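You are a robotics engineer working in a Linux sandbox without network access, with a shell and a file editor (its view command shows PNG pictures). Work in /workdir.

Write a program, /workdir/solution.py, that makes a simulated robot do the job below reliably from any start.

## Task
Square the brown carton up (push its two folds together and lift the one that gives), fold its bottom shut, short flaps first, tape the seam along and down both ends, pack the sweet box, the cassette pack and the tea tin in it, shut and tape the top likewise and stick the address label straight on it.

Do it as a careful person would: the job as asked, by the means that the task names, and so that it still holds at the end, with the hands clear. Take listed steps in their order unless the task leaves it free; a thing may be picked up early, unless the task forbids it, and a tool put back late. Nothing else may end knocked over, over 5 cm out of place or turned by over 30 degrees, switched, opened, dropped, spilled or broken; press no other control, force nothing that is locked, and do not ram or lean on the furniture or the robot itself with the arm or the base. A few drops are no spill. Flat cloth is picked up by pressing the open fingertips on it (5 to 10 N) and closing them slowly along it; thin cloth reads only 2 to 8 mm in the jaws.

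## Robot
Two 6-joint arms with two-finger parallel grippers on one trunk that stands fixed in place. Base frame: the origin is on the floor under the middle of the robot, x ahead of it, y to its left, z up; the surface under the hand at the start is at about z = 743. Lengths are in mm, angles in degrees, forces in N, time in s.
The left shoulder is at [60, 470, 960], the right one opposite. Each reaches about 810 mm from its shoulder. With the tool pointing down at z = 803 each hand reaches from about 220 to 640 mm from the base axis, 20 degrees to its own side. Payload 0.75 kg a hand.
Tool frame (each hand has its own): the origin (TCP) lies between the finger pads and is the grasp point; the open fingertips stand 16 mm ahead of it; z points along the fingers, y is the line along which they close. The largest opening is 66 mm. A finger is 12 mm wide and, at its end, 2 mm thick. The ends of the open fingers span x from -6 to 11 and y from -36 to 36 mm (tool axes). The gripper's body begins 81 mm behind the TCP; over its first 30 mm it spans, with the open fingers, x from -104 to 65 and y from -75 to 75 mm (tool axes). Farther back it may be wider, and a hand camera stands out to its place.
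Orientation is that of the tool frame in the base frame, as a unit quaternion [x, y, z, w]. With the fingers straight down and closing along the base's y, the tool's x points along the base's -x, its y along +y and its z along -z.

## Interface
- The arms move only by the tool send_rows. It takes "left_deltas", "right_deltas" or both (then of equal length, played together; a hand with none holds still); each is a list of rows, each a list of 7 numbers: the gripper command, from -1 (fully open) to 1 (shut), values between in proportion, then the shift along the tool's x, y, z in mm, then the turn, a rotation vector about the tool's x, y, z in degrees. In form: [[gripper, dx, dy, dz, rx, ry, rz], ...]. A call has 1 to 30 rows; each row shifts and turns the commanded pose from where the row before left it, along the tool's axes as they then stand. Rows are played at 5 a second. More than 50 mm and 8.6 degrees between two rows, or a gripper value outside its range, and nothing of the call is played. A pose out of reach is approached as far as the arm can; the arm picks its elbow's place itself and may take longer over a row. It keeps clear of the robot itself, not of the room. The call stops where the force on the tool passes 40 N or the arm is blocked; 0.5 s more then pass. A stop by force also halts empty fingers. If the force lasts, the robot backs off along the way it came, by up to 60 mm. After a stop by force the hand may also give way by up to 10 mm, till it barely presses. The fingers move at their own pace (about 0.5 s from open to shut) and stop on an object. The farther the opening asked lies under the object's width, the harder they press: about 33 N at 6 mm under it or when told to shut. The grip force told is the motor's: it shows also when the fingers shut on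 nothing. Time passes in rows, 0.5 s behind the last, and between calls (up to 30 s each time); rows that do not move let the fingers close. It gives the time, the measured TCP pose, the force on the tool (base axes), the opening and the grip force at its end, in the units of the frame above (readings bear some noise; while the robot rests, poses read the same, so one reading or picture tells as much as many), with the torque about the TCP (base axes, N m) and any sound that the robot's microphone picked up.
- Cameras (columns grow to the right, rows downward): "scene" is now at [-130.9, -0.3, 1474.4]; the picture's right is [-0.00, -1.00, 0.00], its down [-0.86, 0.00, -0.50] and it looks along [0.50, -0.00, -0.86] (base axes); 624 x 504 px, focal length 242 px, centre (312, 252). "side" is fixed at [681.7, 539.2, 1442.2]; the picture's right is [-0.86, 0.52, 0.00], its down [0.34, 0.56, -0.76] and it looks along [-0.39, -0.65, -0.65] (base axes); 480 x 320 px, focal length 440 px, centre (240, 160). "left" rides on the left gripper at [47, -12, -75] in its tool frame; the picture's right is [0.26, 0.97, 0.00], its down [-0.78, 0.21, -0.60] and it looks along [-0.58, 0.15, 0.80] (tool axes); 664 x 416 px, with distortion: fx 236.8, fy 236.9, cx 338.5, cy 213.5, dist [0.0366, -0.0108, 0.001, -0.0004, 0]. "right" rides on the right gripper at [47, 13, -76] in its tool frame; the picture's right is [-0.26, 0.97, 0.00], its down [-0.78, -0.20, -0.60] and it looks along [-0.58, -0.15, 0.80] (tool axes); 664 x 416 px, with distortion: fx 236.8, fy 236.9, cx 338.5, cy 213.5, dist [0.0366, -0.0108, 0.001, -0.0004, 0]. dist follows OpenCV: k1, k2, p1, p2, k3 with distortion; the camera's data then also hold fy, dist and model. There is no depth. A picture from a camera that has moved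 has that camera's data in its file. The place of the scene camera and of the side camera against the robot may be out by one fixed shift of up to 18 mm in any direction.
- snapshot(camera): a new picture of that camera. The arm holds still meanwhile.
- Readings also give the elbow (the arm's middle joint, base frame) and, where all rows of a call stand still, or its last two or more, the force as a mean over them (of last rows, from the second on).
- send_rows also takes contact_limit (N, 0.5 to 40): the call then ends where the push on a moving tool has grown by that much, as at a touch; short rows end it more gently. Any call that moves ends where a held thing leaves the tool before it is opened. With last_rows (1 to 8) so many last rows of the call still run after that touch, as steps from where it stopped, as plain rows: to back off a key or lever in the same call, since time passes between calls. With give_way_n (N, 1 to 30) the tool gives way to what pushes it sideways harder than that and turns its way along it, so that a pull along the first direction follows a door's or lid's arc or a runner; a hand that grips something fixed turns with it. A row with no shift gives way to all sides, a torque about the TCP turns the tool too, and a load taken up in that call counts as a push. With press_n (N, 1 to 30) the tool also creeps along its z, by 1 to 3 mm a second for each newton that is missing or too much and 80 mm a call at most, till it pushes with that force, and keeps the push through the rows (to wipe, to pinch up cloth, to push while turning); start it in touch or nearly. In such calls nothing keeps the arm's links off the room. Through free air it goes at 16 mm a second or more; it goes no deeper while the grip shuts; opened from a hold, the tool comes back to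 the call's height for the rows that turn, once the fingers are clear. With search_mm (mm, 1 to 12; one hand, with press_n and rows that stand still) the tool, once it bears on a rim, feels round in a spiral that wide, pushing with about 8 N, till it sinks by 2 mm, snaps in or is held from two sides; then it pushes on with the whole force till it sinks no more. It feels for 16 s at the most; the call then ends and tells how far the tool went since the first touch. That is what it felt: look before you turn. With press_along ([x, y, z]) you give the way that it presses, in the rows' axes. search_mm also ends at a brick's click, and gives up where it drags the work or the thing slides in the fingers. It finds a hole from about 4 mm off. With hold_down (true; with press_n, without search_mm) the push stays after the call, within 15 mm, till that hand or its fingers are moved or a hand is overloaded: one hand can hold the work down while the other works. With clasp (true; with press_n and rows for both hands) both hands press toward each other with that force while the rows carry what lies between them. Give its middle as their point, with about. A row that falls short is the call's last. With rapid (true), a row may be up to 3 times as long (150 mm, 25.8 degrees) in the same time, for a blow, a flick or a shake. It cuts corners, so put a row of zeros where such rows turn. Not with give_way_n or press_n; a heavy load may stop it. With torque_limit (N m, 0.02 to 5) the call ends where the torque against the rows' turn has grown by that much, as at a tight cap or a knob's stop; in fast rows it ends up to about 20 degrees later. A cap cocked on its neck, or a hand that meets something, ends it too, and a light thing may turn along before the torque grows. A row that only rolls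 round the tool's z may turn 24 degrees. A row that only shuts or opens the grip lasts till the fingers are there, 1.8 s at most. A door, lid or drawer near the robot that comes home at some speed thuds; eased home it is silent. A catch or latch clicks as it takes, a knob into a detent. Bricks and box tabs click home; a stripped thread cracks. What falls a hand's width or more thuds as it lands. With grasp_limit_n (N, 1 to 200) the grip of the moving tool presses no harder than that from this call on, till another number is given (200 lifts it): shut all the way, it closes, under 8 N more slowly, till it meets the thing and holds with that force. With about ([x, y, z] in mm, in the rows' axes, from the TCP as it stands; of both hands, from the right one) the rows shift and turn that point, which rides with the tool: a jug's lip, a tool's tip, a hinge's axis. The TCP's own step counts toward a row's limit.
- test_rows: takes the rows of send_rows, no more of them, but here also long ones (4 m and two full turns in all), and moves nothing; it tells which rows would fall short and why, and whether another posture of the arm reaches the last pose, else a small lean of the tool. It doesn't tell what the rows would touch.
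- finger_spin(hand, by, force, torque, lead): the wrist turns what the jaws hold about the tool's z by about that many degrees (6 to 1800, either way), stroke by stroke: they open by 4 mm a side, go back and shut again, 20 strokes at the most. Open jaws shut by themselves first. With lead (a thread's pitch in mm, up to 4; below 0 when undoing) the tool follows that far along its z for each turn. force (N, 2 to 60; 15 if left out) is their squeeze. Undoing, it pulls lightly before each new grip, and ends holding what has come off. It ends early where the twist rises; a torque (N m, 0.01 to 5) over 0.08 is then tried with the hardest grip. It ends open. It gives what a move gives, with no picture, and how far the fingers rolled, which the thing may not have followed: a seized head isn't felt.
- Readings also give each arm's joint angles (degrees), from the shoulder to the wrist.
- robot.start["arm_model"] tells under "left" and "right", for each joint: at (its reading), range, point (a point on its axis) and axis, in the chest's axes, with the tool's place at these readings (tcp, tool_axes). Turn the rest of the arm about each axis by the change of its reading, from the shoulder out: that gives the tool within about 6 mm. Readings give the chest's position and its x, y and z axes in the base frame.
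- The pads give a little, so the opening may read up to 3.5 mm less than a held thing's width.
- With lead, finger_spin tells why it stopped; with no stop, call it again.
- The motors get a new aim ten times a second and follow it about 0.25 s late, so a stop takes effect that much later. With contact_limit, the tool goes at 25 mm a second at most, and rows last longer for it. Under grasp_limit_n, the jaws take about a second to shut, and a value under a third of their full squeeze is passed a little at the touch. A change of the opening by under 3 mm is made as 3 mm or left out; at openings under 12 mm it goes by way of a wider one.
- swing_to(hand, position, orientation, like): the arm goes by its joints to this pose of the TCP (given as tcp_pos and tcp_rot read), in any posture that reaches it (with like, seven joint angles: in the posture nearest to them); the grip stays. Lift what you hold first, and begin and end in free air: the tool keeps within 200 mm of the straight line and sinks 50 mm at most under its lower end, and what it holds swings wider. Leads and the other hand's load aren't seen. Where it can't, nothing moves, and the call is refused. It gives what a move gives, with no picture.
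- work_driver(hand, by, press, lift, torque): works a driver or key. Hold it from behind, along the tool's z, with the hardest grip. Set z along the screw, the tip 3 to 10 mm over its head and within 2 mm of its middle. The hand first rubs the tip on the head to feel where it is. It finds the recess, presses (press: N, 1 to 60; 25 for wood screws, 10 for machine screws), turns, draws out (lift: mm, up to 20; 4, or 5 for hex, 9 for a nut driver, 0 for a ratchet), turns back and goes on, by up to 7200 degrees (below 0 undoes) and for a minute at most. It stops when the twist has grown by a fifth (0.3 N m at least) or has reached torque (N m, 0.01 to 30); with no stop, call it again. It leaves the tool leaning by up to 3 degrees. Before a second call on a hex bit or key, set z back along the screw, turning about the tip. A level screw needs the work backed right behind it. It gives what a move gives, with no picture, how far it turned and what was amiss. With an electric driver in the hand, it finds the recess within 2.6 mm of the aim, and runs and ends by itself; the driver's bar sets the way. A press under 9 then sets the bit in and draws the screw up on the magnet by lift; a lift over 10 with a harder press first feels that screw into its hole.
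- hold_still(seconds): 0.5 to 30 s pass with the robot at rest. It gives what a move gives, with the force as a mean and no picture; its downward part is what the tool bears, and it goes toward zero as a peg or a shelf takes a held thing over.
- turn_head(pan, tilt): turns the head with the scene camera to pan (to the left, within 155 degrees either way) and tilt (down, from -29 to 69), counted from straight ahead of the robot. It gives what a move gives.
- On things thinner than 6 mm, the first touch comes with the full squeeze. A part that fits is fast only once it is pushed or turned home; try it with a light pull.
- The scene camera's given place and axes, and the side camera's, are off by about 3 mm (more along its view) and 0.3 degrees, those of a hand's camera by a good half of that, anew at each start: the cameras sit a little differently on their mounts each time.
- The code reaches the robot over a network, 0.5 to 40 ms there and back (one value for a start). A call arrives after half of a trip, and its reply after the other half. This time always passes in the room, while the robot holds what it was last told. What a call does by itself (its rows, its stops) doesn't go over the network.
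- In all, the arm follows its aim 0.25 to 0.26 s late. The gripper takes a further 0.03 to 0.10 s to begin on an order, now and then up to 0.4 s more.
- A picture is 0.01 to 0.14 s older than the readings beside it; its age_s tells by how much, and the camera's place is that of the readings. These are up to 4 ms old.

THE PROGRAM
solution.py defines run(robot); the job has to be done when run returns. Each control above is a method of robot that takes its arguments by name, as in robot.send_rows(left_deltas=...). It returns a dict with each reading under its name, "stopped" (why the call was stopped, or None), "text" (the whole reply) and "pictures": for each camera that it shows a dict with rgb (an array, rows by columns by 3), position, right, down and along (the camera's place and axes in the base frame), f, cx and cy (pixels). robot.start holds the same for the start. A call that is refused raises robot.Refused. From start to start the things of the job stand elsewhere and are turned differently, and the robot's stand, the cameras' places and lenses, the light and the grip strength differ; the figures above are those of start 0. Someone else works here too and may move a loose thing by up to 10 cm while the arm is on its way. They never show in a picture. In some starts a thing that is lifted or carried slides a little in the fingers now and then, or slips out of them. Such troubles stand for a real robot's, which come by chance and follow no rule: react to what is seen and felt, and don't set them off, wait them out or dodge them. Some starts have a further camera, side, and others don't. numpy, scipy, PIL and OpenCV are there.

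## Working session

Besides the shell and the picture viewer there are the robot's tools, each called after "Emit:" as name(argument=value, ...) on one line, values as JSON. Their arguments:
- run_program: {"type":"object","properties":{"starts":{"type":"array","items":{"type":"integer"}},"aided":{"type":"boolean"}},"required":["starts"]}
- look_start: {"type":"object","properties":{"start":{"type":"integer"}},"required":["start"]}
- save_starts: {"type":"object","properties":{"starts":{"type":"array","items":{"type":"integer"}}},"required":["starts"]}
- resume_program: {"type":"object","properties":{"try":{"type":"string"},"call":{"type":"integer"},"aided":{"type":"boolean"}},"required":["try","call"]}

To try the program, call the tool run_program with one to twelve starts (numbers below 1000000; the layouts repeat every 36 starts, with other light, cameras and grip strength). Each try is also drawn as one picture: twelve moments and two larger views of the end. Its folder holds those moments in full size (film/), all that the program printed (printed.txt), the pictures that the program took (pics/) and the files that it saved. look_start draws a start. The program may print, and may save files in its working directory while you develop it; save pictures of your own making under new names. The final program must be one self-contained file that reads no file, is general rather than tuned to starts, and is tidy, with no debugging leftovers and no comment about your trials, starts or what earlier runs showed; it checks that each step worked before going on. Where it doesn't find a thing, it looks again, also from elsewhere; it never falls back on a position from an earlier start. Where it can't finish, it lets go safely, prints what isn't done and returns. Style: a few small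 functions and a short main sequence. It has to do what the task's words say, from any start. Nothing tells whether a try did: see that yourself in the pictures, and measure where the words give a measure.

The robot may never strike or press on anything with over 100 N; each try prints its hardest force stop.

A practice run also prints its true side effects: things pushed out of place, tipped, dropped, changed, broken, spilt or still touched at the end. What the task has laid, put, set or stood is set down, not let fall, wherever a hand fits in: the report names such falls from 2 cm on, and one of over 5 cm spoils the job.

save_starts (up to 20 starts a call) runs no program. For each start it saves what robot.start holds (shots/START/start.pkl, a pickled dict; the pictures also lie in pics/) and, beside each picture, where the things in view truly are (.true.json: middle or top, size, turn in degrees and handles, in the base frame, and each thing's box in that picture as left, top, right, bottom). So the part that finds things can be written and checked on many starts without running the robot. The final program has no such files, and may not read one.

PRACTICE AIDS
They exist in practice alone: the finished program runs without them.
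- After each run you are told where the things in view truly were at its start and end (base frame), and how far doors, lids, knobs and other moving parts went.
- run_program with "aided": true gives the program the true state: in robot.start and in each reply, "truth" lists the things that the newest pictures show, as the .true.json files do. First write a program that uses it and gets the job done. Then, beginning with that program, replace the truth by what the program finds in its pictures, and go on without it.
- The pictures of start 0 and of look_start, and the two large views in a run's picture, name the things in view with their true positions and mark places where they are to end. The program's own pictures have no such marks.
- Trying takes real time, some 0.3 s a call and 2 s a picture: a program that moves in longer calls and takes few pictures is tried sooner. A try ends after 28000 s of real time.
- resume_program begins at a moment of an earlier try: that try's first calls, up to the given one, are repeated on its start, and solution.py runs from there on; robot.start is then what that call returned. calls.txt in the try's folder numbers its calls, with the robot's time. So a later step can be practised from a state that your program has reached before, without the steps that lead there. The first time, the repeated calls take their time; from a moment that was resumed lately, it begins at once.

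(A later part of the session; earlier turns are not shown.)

```bash
cd /workdir && cat src/p8_steps.py src/p9_main.py
```

```text
# ---------------------------------------------------------------- the steps of the job


def moved(path, shift):
    return {leg: [aim._replace(T=shift @ aim.T) for aim in aims] for leg, aims in path.items()}


def both(paths, hands=SIDE):
    """The same kind of path for either hand."""
    return {hand: lambda T, hand=hand: paths(T, hand) for hand in hands}


class Job:
    def __init__(self, robot):
        self.cell = Cell(robot)
        self.arms, self.state = self.cell.arms, self.cell.state

    def reach(self, hand, paths, but, above=0, alone=False):
        """Choose a path and take the hand to its start, or so high above it. If it works alone, the other one makes way."""
        rating, postures, path = self.arms.choose(hand, paths, self.cell.obstacles("table", *but), self.arms[hand].load)
        if rating < -6:
            raise Failed(f"the {hand} hand does not get at the {but[0]}")
        if alone and self.arms.room(hand, postures, [])[0].min() < MARGIN:
            self.park(OTHER[hand])
        self.arms.travel(hand, shifted(hand, postures[0], UP * above), next(iter(path.values()))[0].width)
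        return path

    def approach(self, name, above=0, **ways):
        """Take the hands to a thing and look at it from there. Each way gives a hand's paths for a pose of the thing."""
        for _ in range(3):
            before, paths = self.cell.frame(name), {}
            for hand, way in ways.items():
                paths[hand] = self.reach(hand, way(before), [name], above, not (paths or self.arms[OTHER[hand]].force.any()))
            self.cell.locate(name, *ways)
            if steps(before, self.cell.frame(name), 12, 5) == 1:
                return {hand: moved(path, self.cell.frame(name) @ inv(before)) for hand, path in paths.items()}
        raise Failed(f"the {name} is not where it was seen")

    def ground(self, paths):
        """Feel for what lies under the fingertips. Gives the paths shifted to the height at which each hand meets it."""
        self.arms.follow(paths, near=10, feel=5)
        return {hand: moved(path, pose(UP * self.arms[hand].excess)) for hand, path in paths.items()}

    def expect(self, name, place, length=15, angle=6):
        """Check that a thing has come to lie where it was taken."""
        self.state[name] = np.array((*place, 0)[:4], float)
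        self.cell.locate(name, *SIDE)
        return steps(self.cell.spot(place), self.cell.spot(self.state[name]), length, angle) == 1

    def rise(self, hand, shift=UP * 80, step=20):
        self.arms.swing(hand, [shifted(hand, self.arms[hand].q, shift * share) for share in (0.4, 1)], step)

    def sink(self, hand, T, way=UP):
        posture = self.arms[hand].posture(T)
        self.arms.swing(hand, [shifted(hand, posture, way * height) for height in (60, 30, 0)], 12)

    def park(self, *hands):
        for hand in hands:
            self.arms.travel(hand, PARK)

    def feel(self, hand):
        """Look how a hand holds its load."""
        self.cell.locate_held(hand)
        return self.arms[hand].load.grip

    def pick(self, hand, name, grip):
        """Lift a thing. The tape gun is held loosely at first, so that its handle comes to lean on the gripper."""
        top, *_, bottom = self.approach(name, 15 if name in GOODS else 70, **{hand: lambda T: pick_paths(name, T, grip)})[hand]["at"]
        way = (top.T - bottom.T)[:3, 3] / (top.T - bottom.T)[2, 3]
        self.sink(hand, bottom.T, way)
        self.arms.grip(hand, GOODS[name][1] - 15 if name in GOODS else 0, 12)
        self.arms[hand].load = load_of(name, grip if name in GOODS else GUN_HELD)
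        self.rise(hand, way * 100, 15)
        if name not in GOODS:
            self.arms.grip(hand, 0)

    def put(self, hand, place):
        """Set down what a hand holds."""
        arm = self.arms[hand]
        name, grip = arm.load[:2]

        def resting(grip):
            return self.cell.spot(place) @ (pose(grip[:3, 3], GUN_GRIP[:3, :3]) if name == "tape gun" else grip)

        self.reach(hand, [{"at": [Aim(resting(grip))]}], [name], 65)
        self.sink(hand, raised(resting(self.feel(hand)), -1))
        arm.load, self.state[name], self.cell.toppled[name] = NO_LOAD, np.array((*place, 0)[:4], float), None
        self.arms.grip(hand, jaws_for(name))
        self.rise(hand)
        self.cell.locate(name, hand)

    def shelving(self, name, spot):
        """The best way to take one of the goods to a spot on the plate: its rating, the hand, the grip and the place."""
        cell, arms = self.cell, self.arms

        def rated(hold, hand, azimuth):
            grip, parts = goods_grip(name, azimuth, *hold), cell.obstacles("table", name)
            places = [(*spot, turned, PLATE_TOP - self.state["table"][3]) for turned in (0, 180, 30, -30, 150, 210)]
            aims = [Aim(raised(cell.spot(place), 12) @ grip, width=66) for place in places]
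            putting, place = best_of((arms.rate(hand, {"at": [aim]}, parts, load_of(name, grip))[0], place) for aim, place in zip(aims, places))
            return min(putting, arms.choose(hand, pick_paths(name, cell.frame(name), grip), parts)[0]), name, hand, grip, place

        holds = [[55], [62]] if cell.toppled.get(name) else [[0], [20], [-20], [35], [-35], [38, 0.2], [-30, -0.2]]
        return best_of(itertools.starmap(rated, itertools.product(holds, SIDE, (0, 180))), 6)

    def shelve(self):
        """Move one of the goods to a free spot on the plate: of those that are not there yet, the one that is easiest to get at."""
        places = {name: self.state[name][:2] for name in GOODS if name in self.state}
        waiting = [name for name, place in places.items() if norm(SHELF - place).min() > 30 or self.cell.toppled.get(name)]

        def free_spot(name):
            return max(SHELF, key=lambda spot: min([70, *[norm(places[other] - spot) for other in places if other != name]]))

        if waiting:
            _, name, hand, grip, place = max((self.shelving(name, free_spot(name)) for name in waiting), key=first)
            self.park(OTHER[hand])
            self.pick(hand, name, grip)
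            self.put(hand, place)

    def handle_gun(self, ways, force=200):
        paths = self.approach("tape gun", right=ways)
        self.arms.follow(paths, touch=10)
        self.arms.grip("right", 0, force)
        self.arms.follow(paths, carry=12)
        self.arms.grip("right", 56)
        self.arms.follow(paths, leave=15)

    def shove_gun(self, place):
        """Get the tape gun to lie flat at a place, unless it does."""
        cell = self.cell
        if cell.toppled.get("tape gun"):
            self.handle_gun(lambda G: righting_paths(G, *cell.toppled["tape gun"]), 20)
            self.rise("right")
            self.recover("tape gun", ["right"])
        if cell.toppled.get("tape gun"):
            raise Failed("the tape gun does not lie flat")
        if steps(cell.frame("tape gun"), cell.spot(place), 18, 9) > 1:
            self.handle_gun(lambda G: shove_paths(G, cell.spot(place)))
            if not self.expect("tape gun", place, 18, 9):
                raise Failed("the tape gun is not in place")

    def nudge_feeder(self, place):
        def ways(F):
            return nudge_paths(F, min((inv(F) @ self.cell.spot(place))[1, 3], 35))

        if norm(place - self.state["feeder"]) > 15:
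            hand = max(SIDE, key=lambda hand: self.arms.choose(hand, ways(self.cell.frame("feeder")), TRUNK)[0])
            self.arms.follow(self.approach("feeder", **{hand: ways}), touch=12, carry=5, leave=15)
            self.expect("feeder", place)

    def drag(self, place):
        """Draw the flat carton to where it can be squared, and turn it there."""
        goal = self.cell.spot(place)
        for _ in range(4):
            if steps(self.floor(), goal, 14, 5) == 1:
                return
            halfway = unturned(self.floor(), goal)
            hands, end = (["right"], halfway) if steps(self.floor(), halfway, 30, 1) > 1 else (SIDE, goal)
            beyond = end @ turn(UP * 3 * np.sign(round(rotvec(inv(self.floor()) @ end)[2])))
            paths = self.approach("carton", **both(lambda _, hand: drag_paths(self.floor(), beyond, hand, end is halfway), hands))
            self.arms.follow(self.ground(paths), carry=8, leave=15)
            self.expect("carton", (*end[:2, 3], heading(end[:3, 0])))
        if steps(self.floor(), goal, 25, 8) > 1:
            raise Failed("the carton does not follow the fingers")

    def floor(self):
        return self.cell.spot(self.state["carton"])

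    def square(self):
        arms, state = self.arms, self.state

        def span():
            return norm(np.subtract(*[apply(arms[hand].tool, paths[hand]["pop"][0].point) for hand in SIDE]))

        for grasp in ((14, 13), (14, 15), (17, 11), (17, 14)):
            paths = self.ground(self.approach("carton", **both(lambda _, hand: square_paths(self.floor(), hand, *grasp, state["square"][0]))))
            arms.follow(paths, touch=6)
            flat = span()
            arms.follow(paths, pop=8, start=10)
            if span() < flat - 9 or state["square"][0] > 15:
                break
            arms.move(10, **{hand: (path["near"] + path["touch"] + path["start"])[::-1] for hand, path in paths.items()})
        else:
            raise Failed("neither fold gives")
        state["square"][0] = 89
        arms.follow(paths, lift=12, press=4, leave=20, over=10)
        arms.wait(8)
        arms.follow(paths, back=10)
        self.cell.locate("carton", *SIDE)
        if abs(state["square"][0] - 90) > 12:
            raise Failed("the carton does not stay square")

    def roll(self, place, flipped):
        """Stand the carton up, with its bottom up or flipped."""
        stances = STANCES[STANCES.index((self.cell.lying, self.cell.flipped)):STANCES.index((False, flipped)) + 1]
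        paths = self.approach("carton", **both(lambda B, hand: roll_paths(B, self.cell.spot(place), flipped, hand)))
        self.arms.follow(paths, touch=12, carry=22, leave=12)
        self.state.update(carton=np.array([*place, 0.0]), flaps=np.zeros(4))
        if not self.cell.rolled(stances):
            raise Failed("the carton does not turn with the hands")

    def slide(self, place):
        """Take the standing carton to a place, unless it is there."""
        goal = self.cell.spot(place)
        for _ in range(3):
            if steps(self.floor(), goal, 17, 6) > 1:
                paths = self.approach("carton", **both(lambda B, hand: slide_paths([B, goal @ inv(self.floor()) @ B], hand)))
                self.arms.follow(paths, touch=12, carry=20, leave=12)
                self.expect("carton", place)
        if steps(self.floor(), goal, 35, 12) > 1:
            raise Failed("the carton does not follow the hands")

    def check_flaps(self, flaps, angles, share):
        before = self.state["flaps"].copy()
        self.state["flaps"][flaps] = angles
        self.cell.locate("carton", *SIDE)
        self.cell.track_flaps(self.cell.views, before)
        if (self.state["flaps"][flaps] / angles).min() < share:
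            raise Failed("the flaps do not stay folded")

    def fold(self, ways):
        """Both hands fold some flaps and hold them for the card to set."""
        paths = self.approach("carton", **both(lambda B, hand: ways(B, hand, self.state["flaps"])))
        self.arms.follow(paths, fold=10)
        self.arms.wait(3)
        return paths

    def bend(self, place, ways, flaps, angles, share=0.6):
        """Fold some flaps so that they come to rest at these angles, or at such a share of them."""
        self.slide(place)
        self.arms.follow(self.fold(ways), leave=15)
        self.check_flaps(flaps, angles, share)

    def shut(self):
        """Fold the long flaps. The left hand takes both of them over and stays on the seam."""
        if not self.cell.taped:
            self.arms.move(15, left=self.fold(fold_paths)["left"]["leave"])
            self.check_flaps(LONG, (88, 45), 0.5)
        self.arms.follow(self.approach("carton", left=lambda B: [hold_path(B)]), hold=10)
        self.rise("right")
        self.check_flaps(LONG, 88, 0.85)

    def bring(self, name, grip, path):
        """The right hand fetches a thing to the start of its path on the carton. Gives that path for the thing as it is held."""
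        self.pick("right", name, grip)
        self.approach("carton", right=lambda B: [path(B, self.arms["right"].load.grip)])
        return path(self.cell.frame("carton"), self.feel("right"))

    def tape(self, place, rest):
        """Shut the long flaps, run the gun up one end, along the seam and down the other end, and lay it down."""
        cell, self.state["flaps"][LONG] = self.cell, np.minimum(self.state["flaps"][LONG], 48)
        self.slide(place)
        self.shut()
        paths = {"right": self.attempt(["right"], self.fetch_gun, rest), "left": hold_path(cell.frame("carton"))}
        self.arms.follow(paths, press=10, near=10, up=5, aside=12, along=7)
        self.arms.follow({"right": moved(paths["right"], pose(UP * -max(self.arms["right"].excess, 0)))}, down=4, cut=8)
        self.attempt(["right"], self.return_gun, rest)
        self.rise("left")
        cell.taped, self.state["square"][0] = True, 90
        self.approach("carton", **both(look_paths))
        gaps = cell.tape_gaps()
        cell.taped = (gaps < END).sum() < 85
        if len(gaps):
            raise Flawed("the tape has gaps") if cell.taped else Failed("the tape does not stick")

    def fetch_gun(self, rest):
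        self.shove_gun(rest)
        return self.bring("tape gun", GUN_GRIP, tape_path)

    def return_gun(self, rest):
        if self.arms["right"].load.name:
            self.put("right", rest)
        self.shove_gun(rest)

    def pack(self, place, name):
        arms, cell = self.arms, self.cell
        if not self.packed(name):
            self.shelve()
            self.slide(place)
            self.park("left")
            B, parts = cell.frame("carton"), cell.obstacles("table", "carton")
            _, grip = best_of((arms.rate("right", pack_path(B, name, grip), parts)[0], grip) for grip in packing_grips(name))
            paths = {"right": self.bring(name, grip, lambda B, grip: pack_path(B, name, grip))}
            arms.follow(paths, lower=12)
            T, arms["right"].load = cell.frame(name), NO_LOAD
            self.state[name] = np.array([*T[:2, 3], heading(T[:3, 0]), 8])
            arms.grip("right", GOODS[name][1] + 8)
            arms.follow(paths, leave=20)
            cell.locate(name, "right")
        if not self.packed(name):
            raise Lost(name)
        del self.state[name]

    def packed(self, name):
        return (np.abs(apply(inv(self.cell.frame("carton")), self.cell.frame(name)[:3, 3]))[:2] < HINGE).all()

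    def label(self, plan):
        """One hand peels the label and lays it on a long flap; the other one presses it on."""
        arms, cell = self.arms, self.cell
        _, R, (hand, other), L = plan.labelling(cell.frame("carton"))
        paths = self.approach("feeder", **{hand: lambda F: [peel_path(F, R)]})
        arms.follow(paths, near=6, touch=6)
        arms.grip(hand, 0)
        arms.follow(paths, lift=6)
        paths = self.approach("carton", **{hand: lambda B: [lay_path(B @ L, R)]})
        self.state["label"] = cell.place(cell.frame("feeder") @ OFFERED)
        if cell.score(cell.views, "label")[0] > 0.4:
            raise Failed("the label stays on its feeder")
        self.state["label"] = cell.place(cell.frame("carton") @ L)
        arms.follow(paths, lay=7)
        paths[other] = self.reach(other, smooth_paths(cell.frame("label")), ["carton"])
        arms.follow(paths, press=8, leave=6, dab=8)

    def check_label(self):
        self.approach("carton", **both(look_paths))
        found = self.cell.track(self.cell.views, "label") > 0.25
        if not (found and self.packed("label") and abs(wrap(self.state["label"][2] - self.state["carton"][2], 90)) < 6):
            raise Failed("the label is not straight on the carton")

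    def recover(self, name, hands):
        """Look all over for a lost thing, from more and more sides, and closely where it seems to be."""
        cell, hands = self.cell, [hand for hand in hands if not self.arms[hand].load.name]
        expected = self.state[name], cell.toppled.get(name)
        for posture, scout in zip([PARK, *SURVEY[[0, 3, 3, 5]]], itertools.cycle(hands[::-1])):
            with contextlib.suppress(Failed):
                self.arms.travel(scout, posture, 66)
            views = [cell.snap(camera) for camera in ("scene", *hands)]
            if cell.seek(views, name) < 0.25:
                continue
            place = cell.frame(name)[:3, 3]
            hand = min(hands, key=lambda hand: norm(place - SHOULDER[hand]))
            for azimuth in heading(place - SHOULDER[hand]) + np.array([-50, 50]):
                with contextlib.suppress(Failed):
                    self.reach(hand, glance_paths(place, azimuth), ["table"])
                    views.append(cell.snap(hand))
            if cell.seek(views, name) > 0.5:
                return
        self.state[name], cell.toppled[name] = expected
        raise Failed(f"the {name} is not to be found")

    def let_go(self, hands):
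        """Get the hands clear and put back what they hold, as far as that goes."""
        def put_back(hand):
            if self.arms[hand].load.name:
                self.put(hand, self.state[self.arms[hand].load.name])

        for action, hand in itertools.product((self.arms.ease, self.rise, put_back, self.park), hands):
            with contextlib.suppress(Failed):
                action(hand)

    def attempt(self, hands, step, *arguments):
        """Try a step a few times. After a failure these hands get clear, and what is lost is looked for."""
        for tries_left in (3, 2, 1, 0):
            try:
                return step(*arguments)
            except Failed as failure:
                self.let_go(hands)
                if not tries_left:
                    raise
                if isinstance(failure, Lost):
                    self.recover(failure.name, hands)
# ---------------------------------------------------------------- the job


def sequence(job):
    """The steps in their order: what each is for, and how it is done."""
    yield "finding the things", job.cell.survey
    plan = Plan(job.cell)
    for _ in range(len(GOODS) + 1):
        yield "making room", job.shelve
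    yield "making room", job.shove_gun, plan.gun
    yield "making room", job.nudge_feeder, plan.feeder
    yield "making room", job.drag, plan.square
    yield "squaring the carton", job.square
    yield "standing it up", job.roll, plan.square, False
    yield "shutting its bottom", job.bend, plan.square, tuck_paths, SHORT, 90, 0.88
    yield "taping its bottom", job.tape, plan.tape, plan.gun
    yield "turning it over", job.slide, plan.square
    yield "turning it over", job.roll, plan.square, True
    yield "spreading its flaps", job.bend, plan.tape, flare_paths, LONG, -60
    for name in GOODS:
        yield f"packing the {name}", job.pack, plan.tape, name
    yield "shutting its top", job.bend, plan.tape, shut_paths, [*SHORT, FAR], (88, 88, 40)
    yield "taping its top", job.tape, plan.tape, plan.gun
    yield "putting the tape gun back", job.shove_gun, plan.home["tape gun"]
    yield "labelling it", job.slide, plan.label_place()
    yield "labelling it", job.label, plan
    yield "labelling it", job.check_label
    yield "taking the hands away", job.park, *SIDE


def run(robot):
    job = Job(robot)
    for purpose, *step in sequence(job):
        try:
            job.attempt(SIDE, *step)
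        except Flawed as flaw:
            print(f"Not done well: {purpose} ({flaw}).")
        except Failed as failure:
            print(f"Not done: {purpose}, and all that follows it ({failure}).")
            return
```

```bash
cd /workdir && cat src/p5_cell.py; cat dev/ends.py
```

```text
# ---------------------------------------------------------------- what is known of the work

PARK = np.array([-10, -35, 125, 0, 70, 0.0])
SURVEY = np.array([[0, -5, 105, 0, 80, 0], [0, -15, 115, 40, 80, -60], [5, 0, 135, 75, 65, 40], [25, 15, 90, 45, 70, 90],
                   [50, 30, 70, 0, 65, -100], [70, 0, 110, -20, 40, -10], [75, -10, 138, -70, 45, 60],
                   [10, -15, 140, -100, -45, -90.0]])
# Where the things are looked for: the middle of a region, its half sizes, and their turns.
ANYWHERE = (480, -200), (300, 660)
REGIONS = {"sweet box": (*ANYWHERE, range(0, 180, 10)), "cassette pack": (*ANYWHERE, range(0, 180, 10)), "tea tin": (*ANYWHERE, [0]),
           "tape gun": (*ANYWHERE, range(-180, 180, 8)), "feeder": (*ANYWHERE, range(-180, 1, 12)),
           "carton": ((450, -130), (220, 320), range(-135, -40, 3)), "leaflet": ((740, -250), (170, 350), range(-125, -55, 3)),
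           "table": ((580, -230), (140, 330), range(-116, -64, 2))}
THINGS = [name for name in REGIONS if name != "table"]
STANCES = [(True, False), (False, False), (True, True), (False, True)]      # by quarter turns: the carton lies, it is flipped
UNSEEN = [block(pose((520, 0, 750), rot(Y * 36)), (0, -900, 0), (200, 300, 335)), block(pose(), (0, -2000, 0), (2000, 2000, 830))]


def grid(x, y, step):
    """Level shifts of up to so much either way."""
    return np.array([(*place, 0) for place in itertools.product(*(np.arange(-(r // step), r // step + 1) * step for r in (x, y)))], float)


class Cell:
    """The table and the things on it. Their state is x, y, turn and height; that of the arms and cameras is their error."""

    def __init__(self, robot):
        self.robot = robot
        self.errors = {name: np.zeros(6) for name in ("left", "right", "left camera", "right camera", "scene camera")}
        self.state = {name: np.zeros(6) for name in self.errors}
        self.state.update(table=np.array([550, -200, -90, 741.0]), square=np.array([2.0]), flaps=np.zeros(4), slip=np.zeros(6))
        self.lying, self.flipped, self.taped, self.toppled, self.wood, self.views = True, False, False, {}, None, []
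        self.arms = Arms(robot, self.state, self.obstacles)

    def spot(self, place):
        x, y, turned, height = (*place, 0)[:4]
        return pose((x, y, height + self.state["table"][3]), rot(UP * turned))

    def place(self, T):
        return np.array([*T[:2, 3], heading(T[:3, 0]), T[2, 3] - self.state["table"][3]])

    def frame(self, name):
        for arm in self.arms.arm.values():
            if arm.load.name == name:
                return arm.tool @ pose(self.state["slip"][:3], rot(self.state["slip"][3:])) @ inv(arm.load.grip)
        T, square = self.spot(self.state[name]), self.state["square"][0]
        if name != "carton":
            return T @ TOPPLED[name][self.toppled[name]] if self.toppled.get(name) else T
        if self.lying:
            return T @ pose((WIDTH / 2 * cos(square), 0, WIDTH / 2 * sin(square) + CARD), rot(X * 90))
        return T @ pose(UP * (LID if self.flipped else STAND))

    def parts(self, name):
        if name == "plate":
            return [PLATE]
        if name == "table":
            return [block(self.spot(self.state[name][:3]), (-584, -346, -25), (584, 346, 0), self.wood)]
        if name == "carton":
            return carton_parts(self.frame(name), self.state["square"][0], None if self.taped else self.state["flaps"],
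                                None if self.flipped else np.zeros(4))
        return gun_parts(self.frame(name), self.toppled.get(name)) if name == "tape gun" else SHAPES[name](self.frame(name))

    def obstacles(self, *but):
        if self.wood is None:
            return TRUNK + UNSEEN
        table, but = self.spot(self.state["table"][:3]), [*but, *[self.arms[hand].load.name for hand in SIDE]]
        walls = [block(table, (-900, 360, 0), (900, 900, 900)), block(table, (610, -346, 0), (900, 900, 900))]
        return TRUNK + walls + [part for name in REGIONS if name in self.state and name not in but for part in self.parts(name)]

    def snap(self, camera):
        picture = self.robot.snapshot(camera=camera)["pictures"][camera]
        return View(camera, picture, *({hand: getattr(self.arms[hand], key) for hand in SIDE} for key in ("joints", "opening")))

    def fit(self, views, names, spreads, reaches=(4, 3, 2, 1.5)):
        priors = {name: (self.errors.get(name, self.state[name]), spread) for name, spread in spreads.items()}
        return fit_edges(views, self.state, lambda: [part for name in names for part in self.parts(name)],
                         priors, self.obstacles("table", *names), reaches)

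    def score(self, views, name, shifts=ZERO[None], coarse=1):
        """How well a thing matches the pictures when it is moved by each of the shifts."""
        parts, others = self.parts(name), self.obstacles("table", name) if name in THINGS else [PLATE]
        blurs = [0.7 * coarse ** (1 if view.camera == "scene" else 3) for view in views]
        return norm(np.column_stack([match(view, self.state, parts, others, shifts, blur) for view, blur in zip(views, blurs)]))

    def scan(self, views, name, middle, size, turns, ground=()):
        """The places in a region where a thing matches the pictures best. Of many pictures, the first one makes the short list."""
        state, found, region = self.state, [], grid(*size, 12)
        taken = np.array([ZERO, *[apply(self.frame(other), UP * 5) for other in THINGS if other in state and other != name]])
        height = state[name][3] if name in state else 0
        if ground:
            region = region[distance(apply(self.spot((*middle, 0, height)), region), ground) < 8]
        for turned in turns:
            state[name] = np.array([*middle, turned, height], float)
            shifts = region[distance(taken - region[:, None], self.parts(name)).min(1) > 4]
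            rough = self.score(views if len(views) < 10 else views[:1], name, shifts, 2)
            short = np.argsort(-rough)[:40]
            shifts = (shifts[short, None] + 3 * CORNERS[::2] * (1, 1, 0)).reshape(-1, 3)
            scores = np.repeat(rough[short], 4) + self.score(views, name, shifts, 1.15)
            found.append((-scores.max(), state[name] + [*shifts[scores.argmax()], 0]))
        return [place for _, place in sorted(found, key=first)[:4]]

    def fit_best(self, views, name, guesses, spreads, reaches=(4, 3, 2, 1.5), doubt=0):
        """Fit a thing from some guesses of the first entry of spreads, and keep the best fit. One far from the first guess is doubted."""
        before, key, fitted = {key: self.state[key] for key in spreads}, next(iter(spreads)), []
        for guess in guesses:
            self.state.update({key: np.array(value, float) for key, value in {**before, key: guess}.items()})
            self.fit(views, [name], spreads, reaches)
            trust = 1 - doubt * min(norm(self.state[key] - guesses[0]) / 60, 1)
            fitted.append((trust * self.score(views, name)[0], {key: self.state[key] for key in spreads}))
        score, best = max(fitted, key=first)
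        self.state.update(best)
        return score

    def find(self, views, name, *region):
        """Search a region for a thing."""
        return self.fit_best(views, name, self.scan(views, name, *region), {name: (20, 20, 8, 0)})

    def track(self, views, name):
        """Search round the place where a thing is expected. The arms' errors may give a little, to be right just there."""
        expected, turns = self.state[name], np.array([0] if name == "tea tin" else [-14, -7, 0, 7, 14])
        spreads = {name: (12, 12, 5 * turns.any(), 0), **{view.camera: [0.15] * 6 for view in views if view.camera in SIDE}}
        if name == "carton" and self.state["square"][0] > 3 and not self.taped:
            spreads.update(square=[0 if self.flipped else 4], flaps=[0 if self.lying else 6, 0] * 2)
        guesses = self.scan(views, name, expected[:2], (132, 132), expected[2] + turns)
        return self.fit_best(views, name, [expected, *guesses[:3]], spreads, (8, 5, 3, 2), 0.15)

    def track_opened(self, views):
        """Track the lying carton, which may have sprung back by any angle."""
        before = dict(self.state)

        def fitted(angle):
            self.state.update(before, square=np.array([angle], float))
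            return self.track(views, "carton"), dict(self.state)

        score, best = best_of(map(fitted, (89, 75, 60, 47, 35, 23, 11)), 0.55, 100)
        self.state.update(best)
        return score

    def track_flaps(self, views, before):
        """Each flap is where it is expected, halfway there or where it was before."""
        for flap in np.flatnonzero(np.abs(self.state["flaps"] - before) > 25):
            flaps = self.state["flaps"]
            guesses = [flaps + share * (before - flaps) * (np.arange(4) == flap) for share in (0, 0.5, 1)]
            self.fit_best(views, "carton", guesses, {"flaps": [8] * 4}, (6, 3), 0.04)

    def find_mount(self, hand, views):
        """Find how a hand's camera sits on it, by where it shows the open fingers."""
        view = View(hand, dict(views[0].picture, rgb=np.mean([view.rgb for view in views], 0)), views[0].joints, views[0].widths)
        view.mask, edges = np.ones(view.rgb.shape[:2], np.uint8), np.vstack([FINGER_EDGES, FINGER_EDGES * (1, -1, 1)])
        fingers = [Part(forward(hand, view.joints[hand] + self.state[hand]), np.full(3, 0.1), edges, None)]
        ends = apply(inv(view.place(self.state)), stroke_ends(fingers, *seen_strokes(view, self.state, fingers)))

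        def score(shifts):
            return edge_score(view, view.pixels(ends - shifts[:, None, None]), 1).mean(1) - (norm(shifts / (1, 1, 2)) / 12) ** 2

        self.state[hand + " camera"][:3] += search(score, ZERO, (1.5, 1.5, 3))
        fit_edges([view], self.state, lambda: fingers, {hand + " camera": (ZERO, (1.2, 1.2, 2.4))}, (), (3, 2))

    def align(self, hand, views):
        """Find roughly by how much an arm's joints are misread."""
        parts = [part for name in THINGS for part in self.parts(name)]
        for blur, spread in ((5, 2.5), (2.5, 1)):
            strokes = [stroke_ends(parts, *seen_strokes(view, self.state, parts, TRUNK, 6 * blur)) for view in views]

            def score(errors):
                total = np.zeros(len(errors))
                for view, ends in zip(views, strokes):
                    places = forward(hand, view.joints[hand] + errors) @ inv(forward(hand, view.joints[hand])) @ view.told
                    uv = view.pixels(apply(inv(places), ends[::len(ends) // 100 + 1].reshape(-1, 3)))
                    total += edge_score(view, uv.reshape(len(errors), -1, 2, 2), blur).sum(1)
                return total

            self.state[hand] = search(score, self.state[hand], spread * np.array([0.6, 0.5, 0.5, 1, 1, 1]))

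    def calibrate(self, views):
        """Find the things. Then fit them, the table's height and the errors of the arms and cameras to all pictures at once."""
        self.wood = tuple(np.median(sample(views[0].rgb, views[0].project(self.state, (520, -200, 740) + grid(150, 400, 20))), 0))
        for name, region in REGIONS.items():
            self.find(views[:1], name, *region)
        places = {name: (20, 20, 5 * (name != "tea tin"), 0) for name in THINGS}
        places.update({"table": (0, 0, 0, 10), "scene camera": [9] * 3 + [0.3] * 3})
        self.fit(views[:1], [*THINGS, "plate"], places, (6, 4, 3, 2))
        for hand in SIDE:
            own = [view for view in views if view.camera == hand]
            self.find_mount(hand, own)
            self.align(hand, own)
            places.update({hand: (1.5, 0.7, 0.7, 3, 3, 3), hand + " camera": [0] * 3 + [0.2] * 3})
        self.fit(views, [*THINGS, "plate"], places, (12, 10, 8, 5, 4))
        for name in THINGS:
            if name == "carton" or self.score(views, name)[0] < 0.6:
                self.find(views, name, *REGIONS[name])
        self.find(views[:1], "table", *REGIONS["table"])
        met = self.fit(views, [*THINGS, "plate"], places, (5, 3, 2))
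        self.errors = {name: self.state[name].copy() for name in self.errors}
        return met.mean()

    def survey(self):
        """Look at the table with the head and, from many sides, with both hands."""
        self.arms.call("turn_head", pan=-10, tilt=52)
        for hand in SIDE:
            self.arms.travel(hand, PARK, 66)
        views = [self.snap("scene")]
        for hand in SIDE:
            for posture in SURVEY:
                self.arms.travel(hand, posture)
                views.append(self.snap(hand))
            self.arms.travel(hand, PARK)
        if self.calibrate(views) < 0.15:
            raise Failed("the things on the table are not made out")

    def locate(self, name, *hands):
        """Look where a thing is now, with the head and these hands. On the dark plate it shows but faintly."""
        self.views, expected = [self.snap(camera) for camera in ("scene", *hands)], self.state[name]
        opened = name == "carton" and self.lying and self.state["square"][0] > 3
        score = self.track_opened(self.views) if opened else self.track(self.views, name)
        if score < (0.1 if expected[3] > 50 and norm(self.state[name] - expected) < 12 else 0.25):
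            self.state[name] = expected
            raise Lost(name)

    def seek(self, views, name):
        """Search the table and the robot's plate for a thing that may have fallen."""
        found, turns = [], range(0, 180, 15) if name in GOODS else self.state[name][2] + np.arange(-48, 49, 6)
        regions = {0: ANYWHERE, PLATE_TOP - self.state["table"][3]: ((30, 0), (140, 380))}
        for toppled, height in itertools.product([None, *TOPPLED.get(name, ())], regions if name in GOODS else [0]):
            self.toppled[name], self.state[name] = toppled, np.array([0, 0, 0, height])
            score = self.find(views, name, *regions[height], range(0, 360, 8) if name == "tape gun" else turns, [PLATE, *self.parts("table")])
            found.append((score * (0.93 if toppled else 1), toppled, self.state[name]))
        score, self.toppled[name], self.state[name] = max(found, key=first)
        if name in GOODS and distance(apply(self.spot(self.state[name]), UP * 5), self.parts("carton")) < 4:
            self.state[name][3] = 9
        return score

    def rolled(self, stances):
        """Look whether the carton has come to rest in the last of these stances, or has stayed behind in another one."""
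        views, before, taped = [self.snap(camera) for camera in ("scene", *SIDE)], dict(self.state), self.taped

        def assume(stance, state):
            (self.lying, self.flipped), self.taped = stance, taped and stance == stances[0]
            self.state.update(state)

        def fitted(stance):
            assume(stance, before)
            return self.track(views, "carton") + 0.09 * (stance == stances[-1]), stance, dict(self.state)

        assume(*max(map(fitted, stances), key=first)[1:])
        return (self.lying, self.flipped) == stances[-1]

    def tape_gaps(self):
        """How far from the seam's middle, along it and on down the ends, the newest pictures show no tape. It is redder than the card."""
        B, way = self.frame("carton"), np.arange(-END - 52, END + 53, 2)
        down, seen = np.maximum(np.abs(way) - END, 0), np.abs(np.abs(way) - END) < 9
        points = np.stack(np.broadcast_arrays(np.clip(way, -END, END), np.c_[[-12, 12, -50, -38, 38, 50]], LID - down), -1)
        for view in self.views:
            uv, eye = view.project(self.state, apply(B, points)), inv(B) @ view.place(self.state)
            red = np.log(sample(view.blurred(0.7), uv)) @ (2, 0, -2)
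            in_sight = sample(view.clear(self.state), uv)[2:].any(0) & ((down == 0) | (np.sign(way) * eye[0, 3] > END))
            seen |= in_sight & (red[:2].min(0) - red[2:].max(0) > 0.2)
        return np.abs(way[~seen])

    def locate_held(self, hand):
        """Look how the load sits in a hand."""
        self.track_held([self.snap(camera) for camera in (hand, "scene")], self.arms[hand])

    def track_held(self, views, arm):
        name, slides, guesses = arm.load.name, grid(21, 21, 3)[:, [0, 2, 1]], [np.zeros(6)]
        for pitch in (-4, 0, 4):
            self.state["slip"][4] = pitch
            scores = self.score(views[:1], name, slides @ arm.tool[:3, :3].T, 1.8) * (1 - norm(slides) / 200)
            guesses.append([*slides[scores.argmax()], 0, pitch, 0])
        self.fit_best(views, name, guesses, {"slip": (3, 1, 3, 1, 1.5, 1), arm.hand: [0.15] * 6}, (12, 8, 5, 3), 0.3)
        arm.load = load_of(name, inv(self.frame(name)) @ arm.tool)
        self.state["slip"] = np.zeros(6)
import cv2,glob,sys,numpy as np
ims=[]
for d in sorted(glob.glob(f'/workdir/runs/{sys.argv[1]}_*'),key=lambda d:int(d.split('start')[1])):
    if len(sys.argv)>2 and d.split('start')[1] not in sys.argv[2:]: continue
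    n=lambda c:sorted(glob.glob(f'{d}/pics/*_{c}.png'),key=lambda p:int(p.split('/')[-1].split('_')[0]))
    im=cv2.resize(cv2.imread(n('scene')[-2])[165:315,210:410],None,fx=2,fy=2,interpolation=cv2.INTER_CUBIC)
    s=cv2.imread(n('side')[-1])[20:260,60:460] if n('side') else np.zeros((240,400,3),np.uint8)
    ims.append(cv2.putText(np.vstack([im,s]),d.split('start')[1],(5,20),0,.7,(0,255,255),2))
cv2.imwrite('/workdir/v/a.png',np.hstack(ims))
```

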